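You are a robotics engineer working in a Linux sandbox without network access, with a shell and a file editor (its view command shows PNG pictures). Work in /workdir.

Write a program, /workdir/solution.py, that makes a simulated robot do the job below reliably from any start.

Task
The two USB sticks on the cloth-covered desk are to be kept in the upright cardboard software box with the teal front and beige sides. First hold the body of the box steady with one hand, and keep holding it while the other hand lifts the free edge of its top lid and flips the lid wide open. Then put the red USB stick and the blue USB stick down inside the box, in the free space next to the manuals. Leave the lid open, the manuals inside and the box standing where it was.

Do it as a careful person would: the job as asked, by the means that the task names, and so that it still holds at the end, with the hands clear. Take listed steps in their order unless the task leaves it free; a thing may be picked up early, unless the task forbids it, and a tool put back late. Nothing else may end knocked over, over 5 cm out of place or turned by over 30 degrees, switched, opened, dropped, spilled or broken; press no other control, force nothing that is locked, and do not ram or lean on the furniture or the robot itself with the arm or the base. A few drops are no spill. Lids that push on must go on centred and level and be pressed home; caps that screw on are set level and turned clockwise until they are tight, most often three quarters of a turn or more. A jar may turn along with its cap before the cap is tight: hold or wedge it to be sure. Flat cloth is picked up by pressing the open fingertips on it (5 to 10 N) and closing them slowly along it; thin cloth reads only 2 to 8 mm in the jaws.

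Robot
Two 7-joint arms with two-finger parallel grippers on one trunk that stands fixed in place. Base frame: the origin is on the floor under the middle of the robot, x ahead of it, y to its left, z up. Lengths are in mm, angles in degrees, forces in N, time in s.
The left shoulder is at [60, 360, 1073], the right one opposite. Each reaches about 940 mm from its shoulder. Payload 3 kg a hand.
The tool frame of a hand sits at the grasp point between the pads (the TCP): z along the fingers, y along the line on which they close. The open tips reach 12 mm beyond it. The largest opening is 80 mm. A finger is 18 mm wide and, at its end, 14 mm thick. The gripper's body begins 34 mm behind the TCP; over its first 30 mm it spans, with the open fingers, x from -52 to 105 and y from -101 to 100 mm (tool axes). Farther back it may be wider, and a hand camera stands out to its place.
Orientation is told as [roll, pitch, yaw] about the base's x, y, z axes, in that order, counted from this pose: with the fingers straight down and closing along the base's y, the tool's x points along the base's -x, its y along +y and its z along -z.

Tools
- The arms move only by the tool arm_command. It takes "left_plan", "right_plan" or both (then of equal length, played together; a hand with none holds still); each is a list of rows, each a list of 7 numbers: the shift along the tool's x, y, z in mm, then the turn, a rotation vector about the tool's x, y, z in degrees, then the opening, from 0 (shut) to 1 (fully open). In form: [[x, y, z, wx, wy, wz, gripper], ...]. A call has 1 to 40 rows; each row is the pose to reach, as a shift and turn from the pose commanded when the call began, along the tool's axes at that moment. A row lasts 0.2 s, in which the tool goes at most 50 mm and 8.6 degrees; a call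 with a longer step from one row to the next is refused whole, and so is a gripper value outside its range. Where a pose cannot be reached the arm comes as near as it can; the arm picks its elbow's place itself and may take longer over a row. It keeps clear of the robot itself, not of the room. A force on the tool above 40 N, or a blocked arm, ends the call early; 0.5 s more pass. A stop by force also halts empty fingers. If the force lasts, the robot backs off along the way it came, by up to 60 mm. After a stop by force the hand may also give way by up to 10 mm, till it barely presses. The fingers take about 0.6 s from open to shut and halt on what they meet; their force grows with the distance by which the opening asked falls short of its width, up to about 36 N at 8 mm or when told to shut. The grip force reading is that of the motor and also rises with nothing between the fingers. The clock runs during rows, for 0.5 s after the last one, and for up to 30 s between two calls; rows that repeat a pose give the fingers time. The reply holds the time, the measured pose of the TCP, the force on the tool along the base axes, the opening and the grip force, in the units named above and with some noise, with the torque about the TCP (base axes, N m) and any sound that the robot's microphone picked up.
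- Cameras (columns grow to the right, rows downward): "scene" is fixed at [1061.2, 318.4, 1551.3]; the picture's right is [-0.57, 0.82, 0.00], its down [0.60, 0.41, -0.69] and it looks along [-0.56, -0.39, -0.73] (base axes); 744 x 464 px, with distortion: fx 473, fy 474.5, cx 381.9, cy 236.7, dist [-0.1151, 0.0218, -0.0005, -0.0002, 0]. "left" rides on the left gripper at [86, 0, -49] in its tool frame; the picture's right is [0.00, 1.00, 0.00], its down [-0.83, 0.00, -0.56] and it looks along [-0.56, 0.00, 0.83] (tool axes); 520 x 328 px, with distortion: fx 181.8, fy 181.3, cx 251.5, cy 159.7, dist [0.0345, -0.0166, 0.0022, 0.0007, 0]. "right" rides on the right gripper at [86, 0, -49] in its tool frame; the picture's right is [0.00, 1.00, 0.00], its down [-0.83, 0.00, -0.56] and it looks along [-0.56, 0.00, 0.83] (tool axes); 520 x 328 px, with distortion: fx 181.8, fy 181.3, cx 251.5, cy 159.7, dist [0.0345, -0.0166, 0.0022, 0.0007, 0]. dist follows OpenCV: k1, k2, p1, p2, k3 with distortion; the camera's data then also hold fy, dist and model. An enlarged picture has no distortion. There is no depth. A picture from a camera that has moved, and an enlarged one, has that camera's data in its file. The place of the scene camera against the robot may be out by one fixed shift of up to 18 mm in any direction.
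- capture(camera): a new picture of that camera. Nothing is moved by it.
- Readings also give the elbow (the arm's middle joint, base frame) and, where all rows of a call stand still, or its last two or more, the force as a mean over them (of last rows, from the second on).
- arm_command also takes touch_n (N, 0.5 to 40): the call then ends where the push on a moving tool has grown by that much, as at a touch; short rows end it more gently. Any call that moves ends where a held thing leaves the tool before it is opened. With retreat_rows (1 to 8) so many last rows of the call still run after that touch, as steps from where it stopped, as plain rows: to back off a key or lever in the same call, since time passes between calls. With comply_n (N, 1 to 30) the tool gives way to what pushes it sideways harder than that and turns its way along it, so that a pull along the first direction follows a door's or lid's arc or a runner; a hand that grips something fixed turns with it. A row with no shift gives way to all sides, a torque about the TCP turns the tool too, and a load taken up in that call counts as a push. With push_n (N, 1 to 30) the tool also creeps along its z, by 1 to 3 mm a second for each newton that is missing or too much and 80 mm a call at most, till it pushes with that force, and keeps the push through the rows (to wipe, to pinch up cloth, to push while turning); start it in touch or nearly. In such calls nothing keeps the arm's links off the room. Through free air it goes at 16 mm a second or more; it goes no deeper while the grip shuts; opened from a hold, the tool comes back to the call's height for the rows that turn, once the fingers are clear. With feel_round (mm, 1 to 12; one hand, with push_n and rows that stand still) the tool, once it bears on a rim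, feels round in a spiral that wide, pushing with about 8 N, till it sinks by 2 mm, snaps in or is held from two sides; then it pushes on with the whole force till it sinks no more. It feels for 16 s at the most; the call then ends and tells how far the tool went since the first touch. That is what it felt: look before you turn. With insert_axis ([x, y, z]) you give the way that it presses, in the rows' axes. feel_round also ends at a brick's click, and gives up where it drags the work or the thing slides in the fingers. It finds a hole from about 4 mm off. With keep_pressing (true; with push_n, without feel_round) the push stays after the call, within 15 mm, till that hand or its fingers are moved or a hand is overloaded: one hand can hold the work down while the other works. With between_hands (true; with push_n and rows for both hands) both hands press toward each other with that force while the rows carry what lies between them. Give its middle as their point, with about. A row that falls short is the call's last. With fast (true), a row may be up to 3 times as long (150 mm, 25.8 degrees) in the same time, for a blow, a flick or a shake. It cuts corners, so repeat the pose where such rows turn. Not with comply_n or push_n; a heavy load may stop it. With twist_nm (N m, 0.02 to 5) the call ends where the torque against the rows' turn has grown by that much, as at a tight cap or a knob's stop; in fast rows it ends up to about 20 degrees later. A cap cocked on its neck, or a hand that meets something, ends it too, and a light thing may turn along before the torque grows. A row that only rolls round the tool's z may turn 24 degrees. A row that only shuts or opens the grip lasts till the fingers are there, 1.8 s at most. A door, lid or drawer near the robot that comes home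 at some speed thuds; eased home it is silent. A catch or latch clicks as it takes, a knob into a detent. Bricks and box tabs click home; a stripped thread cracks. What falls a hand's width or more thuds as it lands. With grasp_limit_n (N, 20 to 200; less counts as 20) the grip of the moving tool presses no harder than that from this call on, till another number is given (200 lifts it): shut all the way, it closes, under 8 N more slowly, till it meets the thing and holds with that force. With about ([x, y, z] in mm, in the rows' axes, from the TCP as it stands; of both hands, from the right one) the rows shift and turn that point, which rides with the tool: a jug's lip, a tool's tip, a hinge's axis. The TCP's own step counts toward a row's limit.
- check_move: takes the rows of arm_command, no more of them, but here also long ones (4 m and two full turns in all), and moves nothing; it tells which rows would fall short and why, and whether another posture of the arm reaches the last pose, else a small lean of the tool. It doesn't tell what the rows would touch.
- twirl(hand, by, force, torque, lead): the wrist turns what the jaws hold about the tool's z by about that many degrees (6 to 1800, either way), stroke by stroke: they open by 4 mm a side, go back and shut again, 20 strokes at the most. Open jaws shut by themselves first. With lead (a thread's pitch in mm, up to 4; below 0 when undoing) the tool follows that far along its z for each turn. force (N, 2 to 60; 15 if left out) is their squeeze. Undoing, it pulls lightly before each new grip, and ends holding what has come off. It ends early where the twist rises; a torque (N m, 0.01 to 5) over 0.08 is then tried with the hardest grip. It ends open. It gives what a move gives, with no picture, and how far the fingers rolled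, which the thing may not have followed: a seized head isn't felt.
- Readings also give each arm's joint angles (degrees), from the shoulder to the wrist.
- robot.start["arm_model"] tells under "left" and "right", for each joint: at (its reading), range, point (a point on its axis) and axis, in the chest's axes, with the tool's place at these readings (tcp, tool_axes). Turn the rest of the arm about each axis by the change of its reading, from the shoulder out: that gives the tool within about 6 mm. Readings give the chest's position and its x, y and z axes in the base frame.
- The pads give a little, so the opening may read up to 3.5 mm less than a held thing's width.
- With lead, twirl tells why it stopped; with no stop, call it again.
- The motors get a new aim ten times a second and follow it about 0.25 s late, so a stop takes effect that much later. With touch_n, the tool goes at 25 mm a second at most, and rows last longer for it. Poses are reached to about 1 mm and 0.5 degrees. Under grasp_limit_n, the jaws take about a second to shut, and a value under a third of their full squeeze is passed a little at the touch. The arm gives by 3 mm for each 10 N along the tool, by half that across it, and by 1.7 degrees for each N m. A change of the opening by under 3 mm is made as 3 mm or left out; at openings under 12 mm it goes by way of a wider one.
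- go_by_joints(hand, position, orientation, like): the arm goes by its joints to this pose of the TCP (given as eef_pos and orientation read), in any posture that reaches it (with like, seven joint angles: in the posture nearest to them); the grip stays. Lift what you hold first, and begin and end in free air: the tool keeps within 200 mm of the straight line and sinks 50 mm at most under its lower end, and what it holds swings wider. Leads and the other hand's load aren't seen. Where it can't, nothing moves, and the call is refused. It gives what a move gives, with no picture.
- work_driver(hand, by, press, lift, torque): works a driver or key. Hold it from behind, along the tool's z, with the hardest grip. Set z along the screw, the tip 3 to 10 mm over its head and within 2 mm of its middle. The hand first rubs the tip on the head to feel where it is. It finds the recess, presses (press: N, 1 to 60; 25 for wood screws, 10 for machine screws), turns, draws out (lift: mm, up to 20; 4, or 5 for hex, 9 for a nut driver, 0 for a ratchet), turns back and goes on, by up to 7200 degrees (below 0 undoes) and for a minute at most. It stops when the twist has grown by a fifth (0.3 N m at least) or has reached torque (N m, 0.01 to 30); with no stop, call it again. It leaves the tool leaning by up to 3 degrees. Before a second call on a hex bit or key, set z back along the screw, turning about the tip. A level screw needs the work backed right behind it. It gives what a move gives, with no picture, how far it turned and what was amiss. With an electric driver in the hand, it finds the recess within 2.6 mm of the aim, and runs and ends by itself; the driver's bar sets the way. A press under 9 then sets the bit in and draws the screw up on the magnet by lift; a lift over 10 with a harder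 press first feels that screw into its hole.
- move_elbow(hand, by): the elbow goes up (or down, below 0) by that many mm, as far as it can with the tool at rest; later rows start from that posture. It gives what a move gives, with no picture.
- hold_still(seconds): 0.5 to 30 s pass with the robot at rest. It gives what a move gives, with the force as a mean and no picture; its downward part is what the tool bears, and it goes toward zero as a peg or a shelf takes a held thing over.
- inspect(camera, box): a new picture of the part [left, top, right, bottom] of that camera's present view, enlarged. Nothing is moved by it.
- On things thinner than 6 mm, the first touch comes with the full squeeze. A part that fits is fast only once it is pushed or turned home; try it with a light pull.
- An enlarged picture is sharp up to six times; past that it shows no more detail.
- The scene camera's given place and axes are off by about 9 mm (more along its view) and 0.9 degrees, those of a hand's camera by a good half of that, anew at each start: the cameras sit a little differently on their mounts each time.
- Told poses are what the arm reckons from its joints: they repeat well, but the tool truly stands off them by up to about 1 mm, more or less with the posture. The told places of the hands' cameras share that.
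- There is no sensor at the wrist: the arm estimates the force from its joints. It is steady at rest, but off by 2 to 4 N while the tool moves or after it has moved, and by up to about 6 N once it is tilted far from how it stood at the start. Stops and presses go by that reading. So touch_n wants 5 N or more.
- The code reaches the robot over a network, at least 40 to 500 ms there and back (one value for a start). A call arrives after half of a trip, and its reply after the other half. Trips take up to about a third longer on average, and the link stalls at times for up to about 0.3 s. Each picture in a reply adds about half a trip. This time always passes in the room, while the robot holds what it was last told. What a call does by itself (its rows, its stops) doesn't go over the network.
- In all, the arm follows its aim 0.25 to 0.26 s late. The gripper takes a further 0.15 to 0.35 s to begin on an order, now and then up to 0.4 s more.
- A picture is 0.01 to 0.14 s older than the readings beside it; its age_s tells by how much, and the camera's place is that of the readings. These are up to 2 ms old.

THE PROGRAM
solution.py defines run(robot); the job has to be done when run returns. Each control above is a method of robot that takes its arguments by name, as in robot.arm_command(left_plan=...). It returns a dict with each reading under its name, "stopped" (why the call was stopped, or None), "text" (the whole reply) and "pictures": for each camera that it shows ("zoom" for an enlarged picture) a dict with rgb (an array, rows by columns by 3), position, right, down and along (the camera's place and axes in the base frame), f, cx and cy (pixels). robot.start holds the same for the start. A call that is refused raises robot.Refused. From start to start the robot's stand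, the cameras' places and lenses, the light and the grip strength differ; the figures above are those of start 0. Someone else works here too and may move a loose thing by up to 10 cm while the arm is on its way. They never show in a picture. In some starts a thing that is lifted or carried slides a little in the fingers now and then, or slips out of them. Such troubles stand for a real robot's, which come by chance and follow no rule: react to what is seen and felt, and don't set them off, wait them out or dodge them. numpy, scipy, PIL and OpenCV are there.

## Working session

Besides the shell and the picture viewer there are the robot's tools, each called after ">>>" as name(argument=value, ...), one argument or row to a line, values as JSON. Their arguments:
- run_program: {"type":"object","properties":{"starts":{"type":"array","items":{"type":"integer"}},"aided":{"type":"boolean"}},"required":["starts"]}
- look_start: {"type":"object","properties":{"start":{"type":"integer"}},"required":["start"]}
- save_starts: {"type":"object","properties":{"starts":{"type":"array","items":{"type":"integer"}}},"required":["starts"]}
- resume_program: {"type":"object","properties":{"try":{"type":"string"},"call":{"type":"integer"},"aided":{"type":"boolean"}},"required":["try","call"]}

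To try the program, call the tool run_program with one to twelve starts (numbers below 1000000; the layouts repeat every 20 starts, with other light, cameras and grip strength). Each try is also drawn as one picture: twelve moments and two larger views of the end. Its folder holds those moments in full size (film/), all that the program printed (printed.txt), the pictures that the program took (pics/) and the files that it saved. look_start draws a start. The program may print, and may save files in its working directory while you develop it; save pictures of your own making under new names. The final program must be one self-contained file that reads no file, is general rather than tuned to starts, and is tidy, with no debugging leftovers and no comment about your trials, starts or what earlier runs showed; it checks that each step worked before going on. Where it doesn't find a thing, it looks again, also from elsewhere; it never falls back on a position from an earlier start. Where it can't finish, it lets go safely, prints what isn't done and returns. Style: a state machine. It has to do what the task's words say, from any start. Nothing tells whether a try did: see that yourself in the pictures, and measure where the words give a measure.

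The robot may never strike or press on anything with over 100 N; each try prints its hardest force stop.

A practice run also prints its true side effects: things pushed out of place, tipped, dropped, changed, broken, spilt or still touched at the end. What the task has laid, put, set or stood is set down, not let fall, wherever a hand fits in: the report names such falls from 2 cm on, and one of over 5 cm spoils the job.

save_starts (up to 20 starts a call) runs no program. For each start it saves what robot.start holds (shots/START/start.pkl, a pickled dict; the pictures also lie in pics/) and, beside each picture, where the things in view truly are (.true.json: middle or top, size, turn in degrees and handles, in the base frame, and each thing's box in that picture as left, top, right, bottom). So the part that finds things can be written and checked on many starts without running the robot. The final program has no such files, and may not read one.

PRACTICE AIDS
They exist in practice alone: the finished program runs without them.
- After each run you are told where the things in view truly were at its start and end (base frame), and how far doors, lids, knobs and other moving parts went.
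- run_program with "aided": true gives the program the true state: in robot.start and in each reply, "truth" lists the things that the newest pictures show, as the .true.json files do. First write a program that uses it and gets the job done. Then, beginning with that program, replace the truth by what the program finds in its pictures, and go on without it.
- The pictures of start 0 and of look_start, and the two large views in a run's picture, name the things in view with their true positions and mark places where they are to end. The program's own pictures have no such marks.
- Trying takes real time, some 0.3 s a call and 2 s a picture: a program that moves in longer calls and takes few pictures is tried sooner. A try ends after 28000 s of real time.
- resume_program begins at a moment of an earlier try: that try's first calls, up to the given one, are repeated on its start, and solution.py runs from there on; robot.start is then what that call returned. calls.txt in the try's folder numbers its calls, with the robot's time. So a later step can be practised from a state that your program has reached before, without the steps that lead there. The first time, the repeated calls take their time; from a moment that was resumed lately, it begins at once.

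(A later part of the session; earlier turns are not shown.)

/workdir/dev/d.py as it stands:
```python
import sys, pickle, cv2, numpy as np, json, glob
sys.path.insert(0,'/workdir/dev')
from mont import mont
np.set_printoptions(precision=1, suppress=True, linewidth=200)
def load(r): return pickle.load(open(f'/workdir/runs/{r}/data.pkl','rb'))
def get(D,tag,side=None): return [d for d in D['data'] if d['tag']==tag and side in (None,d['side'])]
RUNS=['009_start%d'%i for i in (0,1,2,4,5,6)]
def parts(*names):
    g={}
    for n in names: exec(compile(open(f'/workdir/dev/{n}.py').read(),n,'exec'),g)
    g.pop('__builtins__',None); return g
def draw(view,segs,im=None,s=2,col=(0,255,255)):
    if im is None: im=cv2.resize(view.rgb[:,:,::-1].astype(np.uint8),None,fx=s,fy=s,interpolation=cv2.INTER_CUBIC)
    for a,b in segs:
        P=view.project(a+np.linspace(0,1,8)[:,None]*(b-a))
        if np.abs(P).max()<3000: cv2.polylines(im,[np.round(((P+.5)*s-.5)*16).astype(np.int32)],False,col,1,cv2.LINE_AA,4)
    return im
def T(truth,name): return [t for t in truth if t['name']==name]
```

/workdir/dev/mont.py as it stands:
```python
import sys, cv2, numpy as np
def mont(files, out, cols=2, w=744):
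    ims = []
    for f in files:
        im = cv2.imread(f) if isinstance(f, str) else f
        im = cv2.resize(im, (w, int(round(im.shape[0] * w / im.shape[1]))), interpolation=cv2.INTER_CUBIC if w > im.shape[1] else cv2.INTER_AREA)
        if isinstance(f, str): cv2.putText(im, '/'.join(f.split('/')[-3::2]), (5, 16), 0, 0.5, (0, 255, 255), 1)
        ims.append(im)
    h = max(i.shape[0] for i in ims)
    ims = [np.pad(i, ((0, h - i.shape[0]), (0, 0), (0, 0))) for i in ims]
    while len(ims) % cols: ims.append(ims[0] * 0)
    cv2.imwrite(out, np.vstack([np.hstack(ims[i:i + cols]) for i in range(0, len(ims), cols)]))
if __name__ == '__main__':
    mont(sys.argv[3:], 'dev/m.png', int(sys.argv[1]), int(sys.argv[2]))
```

```bash
cd /workdir/dev; cat p5.py p6.py
```

```text
# ---------------------------------------------------------------- the robot

class Trouble(Exception):
    """A step did not go as planned."""


def require(condition, otherwise):
    if not condition:
        raise Trouble(otherwise)


class Arm:
    """The kinematics and the bulk of one arm."""

    SEEDS = [(15, 50, 10, 80, forearm, 40, wrist) for forearm in (-50, 55) for wrist in (-130, -40, 50)] + [(78, 79, -78, 98, 12, 68, 95)]

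    def __init__(self, start, side):
        model = start["arm_model"][side]
        chest, origin = np.transpose(start["chest axes"]), np.array(start["chest position"])
        self.rest, (self.low, self.high) = np.array(model["at"]), np.transpose(model["range"])
        self.pivots, self.hinges = model["point"] @ chest.T + origin, unit(model["axis"] @ chest.T)
        self.tcp, self.tool = chest @ model["tcp"] + origin, chest @ np.transpose(model["tool_axes"])
        self.mirror = 1 if side == "left" else -1

    def forward(self, joints):
        """The tool's pose, and a point and the direction of each joint's axis."""
        steps = Rotation.from_rotvec(self.hinges * (joints - self.rest)[:, None], degrees=True).as_matrix()
        axes, shift, pivots, hinges = np.eye(3), np.zeros(3), [], []
        for pivot, hinge, step in zip(self.pivots, self.hinges, steps):
            pivots.append(axes @ pivot + shift)
            hinges.append(axes @ hinge)
            shift, axes = shift + axes @ (pivot - step @ pivot), axes @ step
        return axes @ self.tcp + shift, axes @ self.tool, np.array(pivots), np.array(hinges)

    def inverse(self, pose, seed, centring=20):
        """Joints near the seed that reach the pose, drawn away from their limits; or None."""
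        joints = np.array(seed, float)
        for count in range(70):
            point, axes, pivots, hinges = self.forward(joints)
            error = np.r_[pose[0] - point, 300 * Rotation.from_matrix(pose[1] @ axes.T).as_rotvec()]
            pull = centring * (count < 35)
            if np.linalg.norm(error) < 0.5 and not pull:
                return joints
            jacobian = np.vstack([np.cross(hinges, point - pivots).T, 300 * hinges.T])
            damped = jacobian.T @ np.linalg.inv(jacobian @ jacobian.T + 25 * np.eye(6))
            outward = ((2 * joints - self.low - self.high) / (self.high - self.low)) ** 5
            step = np.degrees(damped @ error) - pull * (np.eye(7) - damped @ jacobian) @ outward
            joints = np.clip(joints + step * 15 / max(np.abs(step).max(), 15), self.low + 5, self.high - 5)
        return None

    def within_reach(self, pose):
        point, z = pose[0], pose[1][:, 2]
        flange = point - 207 * z - self.pivots[0]
        return np.hypot(flange @ z, np.linalg.norm(np.cross(flange, z)) - 88) < 716

    def clears(self, joints, obstacles, ground):
        """Whether forearm and wrist, taken as balls, stay off the obstacles and well above the ground."""
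        point, axes, pivots, hinges = self.forward(joints)
        wrist, forearm, aside = pivots[5], -self.mirror * hinges[4], -self.mirror * hinges[5]
        centres, radii = map(np.array, zip(
            (pivots[3], 75), (wrist - 300 * forearm, 62), (wrist - 200 * forearm, 62), (wrist - 100 * forearm + 85 * aside, 40),
            (wrist + 75 * aside, 56), (wrist, 56), (point - 252 * axes[:, 2], 50), (point - 207 * axes[:, 2], 52)))
        gaps = centres[:, None] - obstacles
        gaps[..., 2] = np.maximum(gaps[..., 2], 0)
        return np.all(np.minimum(np.linalg.norm(gaps, axis=-1).min(1, initial=1000), centres[:, 2] - ground - 50) > radii + 8)

    def follow(self, poses, joints, obstacles, ground):
        """The joints once the arm has gone straight through the poses; None if it cannot, or would touch something."""
        for pose in between(poses, 50, 12):
            joints = None if joints is None else self.inverse(pose, joints, centring=0)
            if joints is None or not self.clears(joints, obstacles, ground):
                return None
        return joints

    def posture(self, poses, seeds, obstacles, ground):
        """Joints for the first pose from which the arm can go on through the others; or None."""
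        if all(map(self.within_reach, poses)):
            for seed in seeds:
                joints = self.follow(poses[::-1], self.inverse(poses[-1], seed), obstacles, ground)
                if joints is not None:
                    return joints
        return None


class Link:
    """Calls to the robot, and the newest readings."""

    def __init__(self, robot):
        self.robot, self.readings = robot, robot.start

    def call(self, name, **arguments):
        try:
            reply = getattr(self.robot, name)(**arguments)
        except self.robot.Refused as refusal:
            raise Trouble(f"{name} was refused: {refusal}") from refusal
        if "left_eef_pos" in reply:
            self.readings = reply
        return reply

    def capture(self, camera):
        return self.call("capture", camera=camera)["pictures"][camera]


class Hand:
    """One arm with its gripper and its camera."""

    def __init__(self, link, side):
        self.link, self.side, self.arm = link, side, Arm(link.robot.start, side)
        self.asked_opening = self.opening
        self.camera, self.cast = None, np.zeros(3)       # a view in tool axes, and its colour cast

    point = property(lambda self: np.array(self.link.readings[f"{self.side}_eef_pos"]))
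    axes = property(lambda self: matrix_of(self.link.readings[f"{self.side}_orientation"]))
    pose = property(lambda self: (self.point, self.axes))
    opening = property(lambda self: self.link.readings[f"{self.side}_opening"])
    joints = property(lambda self: np.array(self.link.readings[f"{self.side}_joint angles"]))

    def calibrate(self, picture):
        """Settles where the camera sits on the hand; tells whether it saw the fingers well."""
        view = View(picture)
        place, share = camera_place(view, *self.pose, self.opening)
        view.eye = place if share > 0.5 else (view.eye - self.point) @ self.axes
        view.axes = self.axes.T @ view.axes
        self.camera = view
        return share > 0.5

    def look(self, target=None, span=None):
        """A new view: all of it, or a part round the target that is about span wide there."""
        if target is None:
            picture = self.link.capture(self.side)
        else:
            target, size = (target - self.point) @ self.axes, self.camera.size
            half = size / 2 * np.clip(span * self.camera.scale_at(target) / size[0], 0.17, 1)
            middle = np.clip(self.camera.project(target), half, size - half)
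            box = np.round(np.r_[middle - half, middle + half]).astype(int).tolist()
            picture = self.link.call("inspect", camera=self.side, box=box)["pictures"]["zoom"]
        return View(picture, self.point + self.axes @ self.camera.eye)

    def send(self, path, command="arm_command", **options):
        point, axes = self.pose
        rows = [[*(p - point) @ axes, *Rotation.from_matrix(axes.T @ a).as_rotvec(degrees=True), min(self.asked_opening / 80, 1)]
                for p, a in path]
        return self.link.call(command, **{f"{self.side}_plan": np.array(rows).tolist()}, **options)

    def reaches(self, poses):
        """Whether the arm can go straight through the poses without a change of posture."""
        return "every row is in reach" in self.send(between([self.pose, *poses], 400, 30)[1:], "check_move")["text"]

    def move(self, *poses, step=40, **options):
        """Goes straight through the poses; gives why it was stopped, or None."""
        path = between([self.pose, *poses], step, 7.5)[1:]
        for first in range(0, len(path), 40):
            stopped = self.send(path[first:first + 40], **options)["stopped"]
            if stopped:
                return stopped
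        return None

    def confirm(self, pose, stopped):
        require(not stopped, stopped)
        there = np.linalg.norm(self.point - pose[0]) < 5 and angle_between(self.axes, pose[1]) < 3
        require(there, f"the {self.side} hand fell short of its aim")

    def go(self, *poses, **options):
        self.confirm(poses[-1], self.move(*poses, **options))

    def rise_to(self, height):
        """Goes straight up, and draws in only where the arm's reach ends."""
        point, axes = self.pose
        inward, path = unit((self.arm.pivots[0] - point) * [1, 1, 0]), []
        while point[2] < height - 5:
            point = np.r_[point[:2], min(point[2] + 24, height)]
            while not self.arm.within_reach((point, axes)):
                point = point + 2 * inward
            path.append((point, axes))
        if path:
            self.go(*path)

    def swing(self, pose, joints):
        """Goes to the pose by the joints, in the posture nearest to the given one."""
        require(joints is not None, f"the {self.side} hand cannot reach its aim")
        reply = self.link.call("go_by_joints", hand=self.side, position=pose[0].tolist(),
                               orientation=orientation_of(pose[1]).tolist(), like=joints.tolist())
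        self.confirm(pose, reply["stopped"])

    def grip(self, opening, **options):
        self.asked_opening = opening
        self.send([self.pose] * 8, **options)


# ---------------------------------------------------------------- ways to take a stick and to put it in

MARGIN_COSTS = {10: 2, 6: 3.3, 3: 10.7, 0: 25, -2.5: 35}


def leaning(tilt, heading=0.0):
    """Tool axes with the fingers down and tilted toward the heading, and the camera on that side."""
    return turn(Z, heading) @ turn(Y, -tilt) @ FLIPPED


def raised(pose, height):
    return pose[0] + height * Z, pose[1]


def at_level(pose, level):
    return np.r_[pose[0][:2], level], pose[1]


@dataclass(frozen=True)
class Grasp:
    """A way to take a stick, tilted so that it will point into the gap."""
    side: str
    quarter: int                         # the heading, in quarter turns from the stick's; odd: across its longer side
    tilt: float
    skew: float
    roll: float
    behind: float                        # from the stick's middle back to the hand

    def by_ends(self, stick):
        return self.quarter % 2 == 1 and not stick.upright

    def centred(self, stick):
        return self.behind == (2 if stick.upright or self.by_ends(stick) else 10)

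    def suits(self, stick):
        """Whether both pads get enough of the stick."""
        if self.by_ends(stick):
            return abs(self.tilt) > 15 and 0 < self.behind <= 12 - 0.6 * abs(self.skew) and not self.roll
        if stick.upright:
            return 0 < self.behind <= (10 if abs(self.tilt) > 15 else 8) and abs(self.skew) < 20 and not self.roll
        if abs(self.skew) > 20:
            return self.behind in (10, 2) and not self.roll
        return self.behind in (10, -10, 18) or (self.behind == 24 and self.tilt > 25 and not self.roll)

    def width(self, stick):
        return 2 * stick.half_sizes[1 - self.quarter % 2] + PLUG * self.by_ends(stick)

    def opening(self, stick):
        return 80 if self.by_ends(stick) else self.width(stick) + max(17, abs(self.skew))

    def heading(self, stick):
        return stick.pose[3] + 90 * self.quarter

    def pose(self, stick):
        """The hand's pose when its fingertips touch the ground beside the stick, or flank the top of an upright one."""
        axes = turn(Z, self.heading(stick) + self.skew) @ turn(X, self.roll) @ leaning(self.tilt)
        tips = grid([-9, 9], np.array([-1, 1]) * (self.opening(stick) / 2 + 12), [12]) @ axes.T
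        behind = self.behind * np.sign(self.tilt) * turn(Z, self.heading(stick)) @ X
        level = stick.top - 17 if stick.upright else stick.ground
        return np.r_[stick.pose[:2] - behind[:2], level - tips[:, 2].min()], axes

    def held(self, stick):
        """The stick's centre and axes in tool axes, once the pads have drawn it straight."""
        point, axes = replace(self, skew=0).pose(stick)
        centre, body = stick.frame()
        return (centre - point) @ axes * [1, 0, 1], axes.T @ body


def grasps(stick, nearer_side, failed):
    """All grasps as (cost, grasp, margin to keep from other things), the best first and those like failed ones later."""
    choices = []
    for values in product(("left", "right"), range(4), (28, 35, 20, 40, 12, 4, -20), (0, 8, -8, 16, -16, 28, -28),
                          (0, 6, -6, 10, -10), (10, 2, 8, -10, 18, 24)):
        grasp = Grasp(*values)
        if grasp.suits(stick):
            cost = (abs(abs(grasp.tilt) - 29) / 8 + 2 * (grasp.tilt < 0) + abs(grasp.skew) / 10 + 6 * (abs(grasp.skew) > 20)
                    + abs(grasp.roll) + 5 * (not grasp.centred(stick)) + 2 * (grasp.behind > 20) + 4 * grasp.by_ends(stick)
                    + 5 * (grasp.side != nearer_side) - np.cos(np.radians(grasp.heading(stick))))
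            alike = [other for other in failed if (other.side, other.quarter) == (grasp.side, grasp.quarter)]
            cost += sum(1.5 + 3 * (other.tilt == grasp.tilt) + 2 * (other.behind == grasp.behind) for other in alike)
            choices += [(cost + extra, grasp, margin) for margin, extra in MARGIN_COSTS.items()]
    return sorted(choices, key=lambda choice: choice[0])


@dataclass(frozen=True)
class Insertion:
    """A way to lower a held stick into the gap, with its broad face along the gap."""
    along: float                         # where along the gap
    face: float
    spin: float
    lean: float
    across: float = 0                    # from the middle of the gap

    def pose(self, box, gap, held):
        """The hand's pose when the stick's lower end is level with the rim."""
        centre, body = held
        stick_axes = turn(Z, box[3]) @ turn(X, self.lean) @ turn(Y, self.spin) @ turn(X, self.face)
        lower_end = -stick_axes @ (STICK * np.round(stick_axes[2]))
        axes = stick_axes @ body.T
        return placed(box, [self.along, gap + self.across, 0])[0, 0] - lower_end - axes @ centre, axes


def insertion_depth(obstacles, pose, openings):
    return min(18, *(headroom(obstacles, pose, opening, 3) for opening in openings))


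def insertions(box, gap, held, obstacles, openings, along):
    """The insertions that get the stick below the rim, the best first."""
    choices = []
    for values in product((along, -along), (90, -90), (90, -90, 0, 180), (0, 10, -10)):
        insertion = Insertion(*values)
        pose = insertion.pose(box, gap, held)
        depth = insertion_depth(obstacles, pose, openings)
        if depth > -4 and pose[1][2, 2] < 0.1:
            toward_front = pose[1][:, 2] @ turn(Z, box[3]) @ Y
            choices.append((abs(insertion.lean) + 4 * (insertion.along != along) + 3 * toward_front - depth, insertion))
    return [choice[1] for choice in sorted(choices, key=lambda choice: choice[0])]
```

```bash
cd /workdir; ls runs/026_start127; cat dev/wrap.py; awk '{print}' runs/026_start127/log.txt | tail -n 75 | cut -c1-260
```

```text
calls.txt
data.pkl
film
film.png
log.txt
pics
printed.txt
solution.py


# ---- development wrapper
import pickle, time as _t, sys as _s
np.set_printoptions(precision=1, suppress=True, linewidth=250)
_LOG = open('log.txt', 'w'); _DATA = []; _p = print; _JOB = [None]; _KNOWN = {}
def log(*a): _p(*a, file=_LOG, flush=True)
def print(*a): log('>>>', *a); _p(*[str(x)[:110] for x in a])
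def _state():
    f = _s._getframe(); names = []
    while f:
        if isinstance(f.f_locals.get('self'), Job): names.append(f.f_code.co_name)
        f = f.f_back
    return '.'.join(names[-2::-1])
_call = Link.call
def _logged(self, name, **a):
    j = _JOB[0]; st = _state()
    rep = _call(self, name, **a); r = self.readings
    if name in ('capture', 'inspect'):
        pic = list(rep['pictures'].values())[0]
        _DATA.append(dict(tag=st, colour=j.colour, side=a['camera'], cam=pic, truth=rep.get('truth'), box=j.box, stick=None if j.stick is None else j.stick.pose, read={k: v for k, v in r.items() if k not in ('pictures', 'truth', 'arm_model', 'text')}))
        log(f'  [{len(_DATA) - 1}] {st} {name} {a["camera"]}')
        for t in rep.get('truth') or []:
            if t['name'] in ('usb stick', 'software box'):
                key = (t['name'], *[round(v / 4) for v in t['centre']])
                if not any(k[0] == t['name'] and np.abs(np.subtract(v, t['centre'])).max() < 3 for k, v in _KNOWN.items()):
                    _KNOWN[key] = t['centre']; log('        TRUE', t['name'], t['centre'], t['yaw'], t['tilt'])
    elif name == 'check_move':
        log('       CHECK_MOVE', rep['text'][:200])
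    else:
        s = a.get('hand') or ('left' if 'left_plan' in a else 'right')
        log(f't={r["time_s"]:.1f} {st} {name[:2]} {s[0]}', np.array(r[s + '_eef_pos']), np.round(r[s + '_orientation']).astype(int), 'F', np.round(r[s + '_contact_force']).astype(int), 'o', r[s + '_opening'], 'e', np.round(r[s + '_elbow']).astype(int), 'STOP ' + rep['stopped'][:90] if rep['stopped'] else '', rep.get('heard', ''))
    return rep
Link.call = _logged
def _spy(name, show):
    f = globals()[name]
    def g(*a, **k):
        t = _t.process_time(); out = f(*a, **k); log('      ', name, show(out), '%.1fs' % (_t.process_time() - t)); return out
    globals()[name] = g
for _n in ('search_box', 'measure_box', 'lid_angle', 'find_gap', 'measure_stick', 'floor_change'): _spy(_n, lambda o: str(o).replace('array', '').replace('np.float', 'f'))
_spy('search_stick', lambda o: [(round(float(s), 2), p.pose.round().astype(int).tolist(), p.attitude) for s, p in o[:6:2]])
_spy('measure_held', lambda o: o and (o[0], np.degrees(np.arctan2(o[1][2, 0], o[1][0, 0])).round(1)))
_spy('raised_points', len)
_pg = Job.choose
def choose(self):
    _DATA.append(dict(tag='obstacles', points=self.obstacles, stick=self.stick.pose, attitude=self.stick.attitude, box=self.box))
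    t = _t.process_time(); out = _pg(self); p = self.plan
    if p is None: return out
    log('       PLAN', self.stick, p.grasp, p.route[1], p.shift and p.shift.pose, '%.1fs' % (_t.process_time() - t))
    _p('plan', self.stick.pose.round(), self.stick.attitude, *vars(p.grasp).values(), p.shift.pose.round() if p.shift else ''); return out
Job.choose = choose
def run(robot):
    _JOB[0] = j = Job(robot)
    try: j.run()
    finally:
        pickle.dump(dict(start=robot.start, data=_DATA, mount={h.side: h.camera.eye for h in (j.left, j.right)}), open('data.pkl', 'wb'))
        _p('t', j.link.readings['time_s'])
  [121] insert.survey_box.look_into_gap inspect right
t=597.1 insert.park go r [ 519.  -561.1 1200.2] [  0   0 180] F [0 0 1] o 80.1 e [  53 -441 1389]  
>>> insert: the stick has slipped out
       CHECK_MOVE every row is in reach
t=601.6 find_stick.scan.travel ar l [627.3   4.9 994.9] [  0  25 144] F [1 0 1] o 0.0 e [ 242  332 1343]  
t=602.4 find_stick.scan ar l [628.7   4.3 995.1] [  0  25 144] F [-1  1  0] o 0.0 e [ 243  332 1342]  
  [122] find_stick.scan capture left
t=603.5 find_stick.scan ar l [559.3  -5.4 995.2] [  0  25 144] F [ 0  0 -1] o 0.0 e [ 195  323 1368]  
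  [123] find_stick.scan capture left
t=604.6 find_stick.scan ar l [568.  -77.1 995.7] [  0  25 143] F [ 0  2 -2] o 0.0 e [ 235  302 1343]  
  [124] find_stick.scan capture left
       search_stick [(2.35, [772, -32, 757, 53], 'flat'), (2.35, [773, -32, 755, 55], 'flat'), (1.58, [769, -29, 751, 54], 'on edge')] 0.1s
  [125] find_stick.recognise inspect left
       measure_stick (Stick(pose=([760.6, -38.1, 778.7,  50.5]), attitude='flat'), f32(0.9479884)) 0.1s
       measure_stick (Stick(pose=([775.9, -36. , 751.6,  53.9]), attitude='on edge'), f32(0.6095197)) 0.5s
       CHECK_MOVE every row is in reach
t=608.3 find_stick.scan.travel ar l [736.3  32.8 995.1] [  0  25 150] F [ 0  1 -1] o 0.0 e [ 300  334 1294]  
t=609.1 find_stick.scan ar l [737.7  32.2 995.2] [  0  25 150] F [ 0  1 -1] o 0.0 e [ 300  334 1292]  
  [126] find_stick.scan capture left
t=610.2 find_stick.scan ar l [669.3  14.5 994.6] [  0  25 150] F [ 0  1 -1] o 0.0 e [ 263  330 1327]  
  [127] find_stick.scan capture left
t=612.1 find_stick.scan ar l [688.  -53.8 996.5] [  0  25 150] F [-1  0 -1] o 0.0 e [ 292  298 1294]  
  [128] find_stick.scan capture left
       search_stick [(2.4, [775, -32, 751, 52], 'flat'), (2.4, [775, -33, 751, 53], 'flat'), (1.63, [774, -33, 760, 53], 'on edge')] 0.1s
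  [129] find_stick.recognise inspect left
       measure_stick (Stick(pose=([773.4, -33.5, 757.9,  53.7]), attitude='flat'), f32(1.0)) 0.0s
       measure_stick (Stick(pose=([777. , -35.8, 752.4,  53.7]), attitude='on edge'), f32(0.56426626)) 0.4s
t=614.5 find_stick.look_closely ar l [687.6 -55.  994.4] [  0  25 150] F [0 1 0] o 0.0 e [ 293  298 1293]  
  [130] find_stick.look_closely inspect left
t=615.6 find_stick.look_closely ar l [669.3  13.3 995.7] [  0  25 151] F [ 1 -1 -1] o 0.0 e [ 262  328 1328]  
  [131] find_stick.look_closely inspect left
t=616.7 find_stick.look_closely ar l [736.9  33.3 995.5] [  0  25 151] F [ 0  1 -1] o 0.0 e [ 299  332 1293]  
  [132] find_stick.look_closely inspect left
       search_stick [(2.6, [776, -32, 751, 50], 'flat'), (2.46, [776, -32, 747, 49], 'flat'), (1.57, [773, -32, 759, 54], 'on edge')] 0.3s
       measure_stick (Stick(pose=([774.2, -32.3, 754.1,  53.8]), attitude='flat'), f32(0.92424244)) 0.1s
       raised_points 1988 2.0s
       PLAN Stick(pose=array([774.2, -32.3, 754.1,  53.8]), attitude='flat') Grasp(side='left', quarter=0, tilt=28, skew=-16, roll=0, behind=10) [ 33.7  53.3   2.4  52.2 -30.9  68.6 -97.3] None 0.2s
       CHECK_MOVE every row is in reach
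t=622.1 pick.travel ar l [768.3 -40.9 995.4] [   0   28 -142] F [1 0 0] o 0.0 e [ 315  197 1196]  
t=629.2 pick ar l [767.7 -41.2 833.6] [   0   28 -142] F [1 0 0] o 35.0 e [ 332  188 1129]  
  [134] pick inspect left
       measure_stick (Stick(pose=([776.2, -32.8, 756.3,  53.6]), attitude='flat'), f32(1.0)) 0.1s
t=631.6 pick ar l [770.5 -40.6 791.4] [   0   28 -142] F [ 1 -1  1] o 35.0 e [ 335  185 1095]  
  [135] pick inspect left
       measure_stick (Stick(pose=([775.9, -32.6, 754.9,  53.5]), attitude='flat'), f32(1.0)) 0.1s
t=633.0 pick ar l [769.8 -41.3 776.4] [   0   28 -142] F [0 0 1] o 35.0 e [ 335  184 1084]  
t=636.9 pick ar l [769.9 -40.3 765.4] [   0   28 -142] F [ 1 -2  0] o 35.0 e [ 335  184 1073] STOP stopped in row 16 (left hand): the force on the tool changed by as much as was asked; the  
t=639.5 pick ar l [770.  -40.1 765.5] [   0   28 -142] F [ 1 -1  1] o 17.9 e [ 335  184 1073]  
t=640.7 carry ar l [769.8 -40.1 818.9] [   0   28 -142] F [ 1 -1 -2] o 17.9 e [ 334  188 1118]  
  [136] carry.sits_well inspect left
       measure_held (array([ 5.2,  0.1, 13.1]), np.float64(28.2)) 0.1s
       CHECK_MOVE every row is in reach
t=645.3 carry.bring ar l [642.1 -69.6 899.8] [  0 -61 -94] F [-2  0  0] o 17.9 e [ 365  399 1184]  
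t=647.5 insert.survey_box.locate_box.view_from_above ar r [ 645.  -315.4 1105.7] [  0   0 176] F [-1  0  2] o 80.1 e [ 170 -331 1379]  
  [137] insert.survey_box.locate_box.view_from_above inspect right
       measure_box [ 651.4 -298.2  935.5   -4. ] 0.0s
       find_gap -17.25 0.0s
  [138] insert.survey_box.look_into_gap inspect right
t=650.0 insert.park go r [ 520.4 -559.1 1200.4] [  0   0 180] F [0 0 1] o 80.1 e [  55 -441 1389]  
t=653.2 insert ar l [ 625.8 -303.6 1003.4] [  0 -62 -94] F [-2 -1  0] o 17.9 e [ 338  213 1161]  
  [139] insert.sits_well inspect left
       measure_held (array([ 5.1, -0.2, 13.3]), np.float64(28.2)) 0.1s
t=655.2 insert ar l [ 625.7 -304.8  982.2] [  0 -62 -94] F [-1  0  1] o 17.9 e [ 340  210 1150]  
t=659.2 insert ar l [ 626.  -304.5  948.8] [  0 -62 -94] F [-1  1  1] o 17.9 e [ 342  207 1132]  
t=661.8 insert ar l [ 626.1 -304.5  948.9] [  0 -62 -94] F [-1  1  2] o 35.0 e [ 342  207 1132]  thud
t=662.8 check_stick ar l [ 625.6 -304.3  996.8] [  0 -62 -94] F [-2  0 -1] o 35.0 e [ 338  211 1158]  
t=664.8 check_stick ar l [ 643.7  -69.7 1001.8] [  0 -62 -94] F [-2  0  0] o 35.0 e [ 338  405 1238]  
t=667.1 check_stick.locate_box.view_from_above ar r [ 645.8 -315.6 1105.1] [  0   0 176] F [0 1 1] o 80.1 e [ 171 -330 1379]  
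  [140] check_stick.locate_box.view_from_above inspect right
       measure_box [ 651.6 -297.3  934.7   -4.1] 0.0s
       search_stick [] 0.0s
  [141] check_stick.look_into_gap inspect right
       floor_change 15.045649 0.0s
t=669.1 withdraw.park go r [ 520.  -559.4 1200. ] [  0   0 180] F [0 0 0] o 80.1 e [  54 -441 1389]  
>>> Done: the lid is open and both sticks are in the box.
```

```bash
cd /workdir; tail -n 60 runs/026_start127/calls.txt | cut -c1-220; cat dev/t49.py; cat dev/t52.py; cat dev/x6.py
```

```text
319 580.1 s arm_command
320 583.3 s go_by_joints
321 588.8 s go_by_joints
322 592.9 s go_by_joints
323 595.1 s arm_command
324 595.2 s inspect
325 595.4 s inspect
326 597.1 s go_by_joints
327 597.2 s check_move
328 601.6 s arm_command
329 602.4 s arm_command
330 602.5 s capture
331 603.5 s arm_command
332 603.6 s capture
333 604.6 s arm_command
334 604.7 s capture
335 605.0 s inspect
336 605.8 s check_move
337 608.3 s arm_command
338 609.1 s arm_command
339 609.2 s capture
340 610.2 s arm_command
341 610.3 s capture
342 612.1 s arm_command
343 612.2 s capture
344 612.5 s inspect
345 614.5 s arm_command
346 614.6 s inspect
347 615.6 s arm_command
348 615.7 s inspect
349 616.7 s arm_command
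350 616.8 s inspect
351 619.6 s check_move
352 622.1 s arm_command
353 629.2 s arm_command
354 629.3 s inspect
355 631.6 s arm_command
356 631.7 s inspect
357 633.0 s arm_command
358 636.9 s arm_command
359 639.5 s arm_command
360 640.7 s arm_command
361 640.8 s inspect
362 641.2 s check_move
363 645.3 s arm_command
364 647.5 s arm_command
365 647.6 s inspect
366 647.7 s inspect
367 650.0 s go_by_joints
368 653.2 s arm_command
369 653.3 s inspect
370 655.2 s arm_command
371 659.2 s arm_command
372 661.8 s arm_command
373 662.8 s arm_command
374 664.8 s arm_command
375 667.1 s arm_command
376 667.2 s inspect
377 667.4 s inspect
378 669.1 s go_by_joints
from d import *
exec(open('final.py').read())
run,idx=sys.argv[1],list(map(int,sys.argv[3:])); cols=int(sys.argv[2])
D=load(run); ims=[]
for i in idx:
    d=D['data'][i]; im=np.ascontiguousarray(np.asarray(d['cam']['rgb'])[:,:,::-1]); cv2.putText(im,f'{i} {d["tag"][-20:]}',(4,14),0,.45,(0,255,255),1); ims.append(im)
mont(ims,'m.png',cols,520)
from d import *
exec(open('final.py').read())
def view(D,i):
    d=D['data'][i]; r=d['read']; s=d['side']
    return View(d['cam'], np.array(r[s+'_eef_pos'])+matrix_of(r[s+'_orientation'])@D['mount'][s])
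D=load(sys.argv[1]); n=0
for i,d in enumerate(D['data']):
    if d['tag']=='find_stick.scan':
        n+=1
        if n%3==0:
            v=view(D,i); box=d['box']
            m=lambda pose,*_: placed(pose, np.r_[outline((-69.5,29,-137),(-69.5,29,0),(69.5,29,0),(69.5,29,-137)), outline((-69.5,29,-137),(69.5,29,-137))]).reshape(-1,2,3)
            p,sh=fit_edges([v],m,box,np.array([5,5,1,3]),(9,6,4,2.5,2)); print(i,d['read']['time_s'],p,round(sh,2))

import os as _os
_rng = np.random.default_rng(int.from_bytes(_os.urandom(4), 'little')); _done = Counter()
_send = Hand.send
def send(self, path, command='arm_command', **options):
    j = _JOB[0]; st = _state()
    p = {'carry.bring': 0.5, 'carry.bring.travel': 0.5, 'insert': 0.45}.get(st, 0)
    if command == 'arm_command' and self is j.carrier and j.carrying and len(path) >= 3 and not options and _done[j.colour] < 2 and _rng.random() < p:
        _done[j.colour] += 1; n = dict(_done); _done[j.colour] = 9
        k = int(_rng.integers(0, len(path) - 1)); point, axes = self.pose
        rows = [[*(q - point) @ axes, *Rotation.from_matrix(axes.T @ a).as_rotvec(degrees=True), 0 if i < k else min(self.opening + 8, 80) / 80] for i, (q, a) in enumerate(path[:k + 3])]
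        self.link.call(command, **{f"{self.side}_plan": np.array(rows).tolist()})
        self.grip(0); _done[j.colour] = n[j.colour]
        _p('DROP', st, (self.point - j.box[:3]).round())
        self.asked_opening = 0; return {'stopped': 'dropped'}
    return _send(self, path, command, **options)
Hand.send = send
```

```bash
cd /workdir; awk '/^t=39[0-9]\./{f=1} /^t=46[0-9]\./{f=0} f' runs/026_start127/log.txt | cut -c1-230
```

```text
t=390.8 put_back.set_down ar l [ 671.7 -124.5  824.8] [ 0 28 89] F [ 0  0 -1] o 35.0 e [ 286  154 1188]  
t=393.9 find_stick.scan.travel ar l [ 672.8 -124.8 1098.7] [ 0 28 89] F [ 0  0 -2] o 35.0 e [ 249  192 1280]  
t=401.0 find_stick.scan.travel go l [ 660.4  -60.7 1097.6] [  0  25 141] F [1 2 0] o 35.0 e [ 273  333 1319]  
t=402.4 find_stick.scan ar l [659.7 -62.8 998.2] [  0  25 141] F [0 1 0] o 35.0 e [ 299  327 1293]  
  [78] find_stick.scan capture left
t=403.5 find_stick.scan ar l [590.9 -68.2 997. ] [  0  25 141] F [ 0  2 -1] o 35.0 e [ 262  328 1328]  
  [79] find_stick.scan capture left
t=404.8 find_stick.scan ar l [ 596.3 -139.5  998.3] [  0  25 141] F [ 0  2 -1] o 35.0 e [ 288  289 1296]  
  [80] find_stick.scan capture left
       search_stick [(1.81, [651, 216, 742, 70], 'upright'), (1.79, [652, 209, 748, 79], 'upright'), (1.28, [670, -131, 761, 88], 'flat')] 0.2s
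  [81] find_stick.recognise inspect left
       measure_stick (Stick(pose=([ 668. , -131.8,  769.2,   86.5]), attitude='flat'), f32(0.8636364)) 0.1s
       measure_stick (Stick(pose=([ 676.3, -129.6,  730.4,   86. ]), attitude='on edge'), f32(0.5625)) 0.4s
       search_stick [(0.92, [568, 129, 755, 178], 'flat'), (0.55, [598, 42, 860, 180], 'upright'), (0.34, [606, -37, 913, 182], 'upright')] 0.1s
  [82] find_stick.recognise inspect left
       measure_stick (Stick(pose=([567.4, 127.5, 756.5, 179.8]), attitude='flat'), f32(1.0)) 0.0s
       measure_stick (Stick(pose=([568.7, 123.4, 760.6, 179.7]), attitude='on edge'), f32(0.851679)) 0.1s
t=406.9 find_stick.look_closely ar l [ 597.4 -138.3  998.6] [  0  25 141] F [-1  1 -1] o 35.0 e [ 287  289 1297]  
  [83] find_stick.look_closely inspect left
t=408.1 find_stick.look_closely ar l [589.2 -70.  996.8] [  0  25 141] F [0 0 0] o 35.0 e [ 262  327 1328]  
  [84] find_stick.look_closely inspect left
t=409.2 find_stick.look_closely ar l [660.3 -60.6 997.8] [  0  25 141] F [-2  1 -1] o 35.0 e [ 299  328 1293]  
  [85] find_stick.look_closely inspect left
       search_stick [(2.3, [668, -133, 755, 87], 'flat'), (2.26, [668, -133, 754, 87], 'flat'), (1.29, [669, -133, 758, 78], 'on edge')] 0.3s
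       measure_stick (Stick(pose=([ 668.7, -133.3,  756.3,   87.2]), attitude='flat'), f32(0.94072545)) 0.9s
       raised_points 1426 2.0s
       PLAN Stick(pose=array([ 668.7, -133.3,  756.3,   87.2]), attitude='flat') Grasp(side='left', quarter=2, tilt=28, skew=8, roll=0, behind=10) [ 56.3  36.4 -31.9  73.1  45.9  63.5 110.3] None 0.2s
t=414.2 pick.travel ar l [ 660.   -60.8 1094.4] [  0  25 141] F [ 0  1 -2] o 35.0 e [ 273  332 1319]  
t=421.4 pick.travel go l [ 669.1 -122.9 1098.3] [ 0 28 95] F [-1  1 -2] o 35.0 e [ 233  184 1287]  
t=432.5 pick ar l [ 669.4 -124.2  836. ] [ 0 28 95] F [0 0 1] o 35.0 e [ 269  142 1196]  
  [87] pick inspect left
       measure_stick (Stick(pose=([ 671.1, -129.3,  758.5,   87. ]), attitude='flat'), f32(0.775)) 0.3s
t=435.3 pick ar l [ 671.7 -118.9  793. ] [ 0 28 95] F [-1  1  0] o 35.0 e [ 280  140 1172]  
  [88] pick inspect left
       measure_stick (Stick(pose=([ 671.4, -127.1,  755.9,   86.8]), attitude='flat'), f32(0.74264246)) 0.5s
t=437.3 pick ar l [ 672.1 -117.   778. ] [ 0 28 95] F [-1  1  1] o 35.0 e [ 284  139 1163]  
t=440.7 pick ar l [ 671.7 -117.2  768.2] [ 0 28 94] F [0 1 2] o 35.0 e [ 286  139 1156] STOP stopped in row 14 (left hand): the force on the tool changed by as much as was asked; the  
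t=443.5 pick ar l [ 671.7 -117.2  768.2] [ 0 28 94] F [-1  1  2] o 17.9 e [ 286  139 1157]  
t=444.5 carry ar l [ 670.6 -118.1  814.4] [ 0 28 95] F [ 0 -1 -7] o 17.9 e [ 276  143 1187]  
  [89] carry.sits_well inspect left
       measure_held (array([ 9.1, -0.1, 16.5]), np.float64(-152.0)) 0.1s
t=447.9 carry.bring.travel ar l [ 671.4 -114.6 1099.8] [ 0 28 94] F [-1  0 -1] o 17.9 e [ 235  189 1290]  
t=453.8 carry.bring.travel go l [ 674.4  -63.2 1098.1] [  0 -62 -90] F [-2  1 -2] o 17.9 e [ 288  348 1307]  
t=455.9 insert.survey_box.locate_box.view_from_above ar r [ 644.5 -308.6 1107.6] [  0   0 180] F [-2  0  0] o 80.1 e [ 170 -330 1379]  
  [90] insert.survey_box.locate_box.view_from_above inspect right
       measure_box [ 651.3 -297.7  935.1   -3.9] 0.5s
       find_gap -17.0 0.0s
  [91] insert.survey_box.look_into_gap inspect right
t=458.3 insert.park go r [ 519.7 -561.2 1200.4] [  0   0 180] F [ 0 -1  0] o 80.1 e [  53 -441 1389]  
```

```bash
cd /workdir/dev; python t49.py 026_start127 3 84 87 88 89 90 80; cat d.py | head -30
```

```text
import sys, pickle, cv2, numpy as np, json, glob
sys.path.insert(0,'/workdir/dev')
from mont import mont
np.set_printoptions(precision=1, suppress=True, linewidth=200)
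def load(r): return pickle.load(open(f'/workdir/runs/{r}/data.pkl','rb'))
def get(D,tag,side=None): return [d for d in D['data'] if d['tag']==tag and side in (None,d['side'])]
RUNS=['009_start%d'%i for i in (0,1,2,4,5,6)]
def parts(*names):
    g={}
    for n in names: exec(compile(open(f'/workdir/dev/{n}.py').read(),n,'exec'),g)
    g.pop('__builtins__',None); return g
def draw(view,segs,im=None,s=2,col=(0,255,255)):
    if im is None: im=cv2.resize(view.rgb[:,:,::-1].astype(np.uint8),None,fx=s,fy=s,interpolation=cv2.INTER_CUBIC)
    for a,b in segs:
        P=view.project(a+np.linspace(0,1,8)[:,None]*(b-a))
        if np.abs(P).max()<3000: cv2.polylines(im,[np.round(((P+.5)*s-.5)*16).astype(np.int32)],False,col,1,cv2.LINE_AA,4)
    return im
def T(truth,name): return [t for t in truth if t['name']==name]
```

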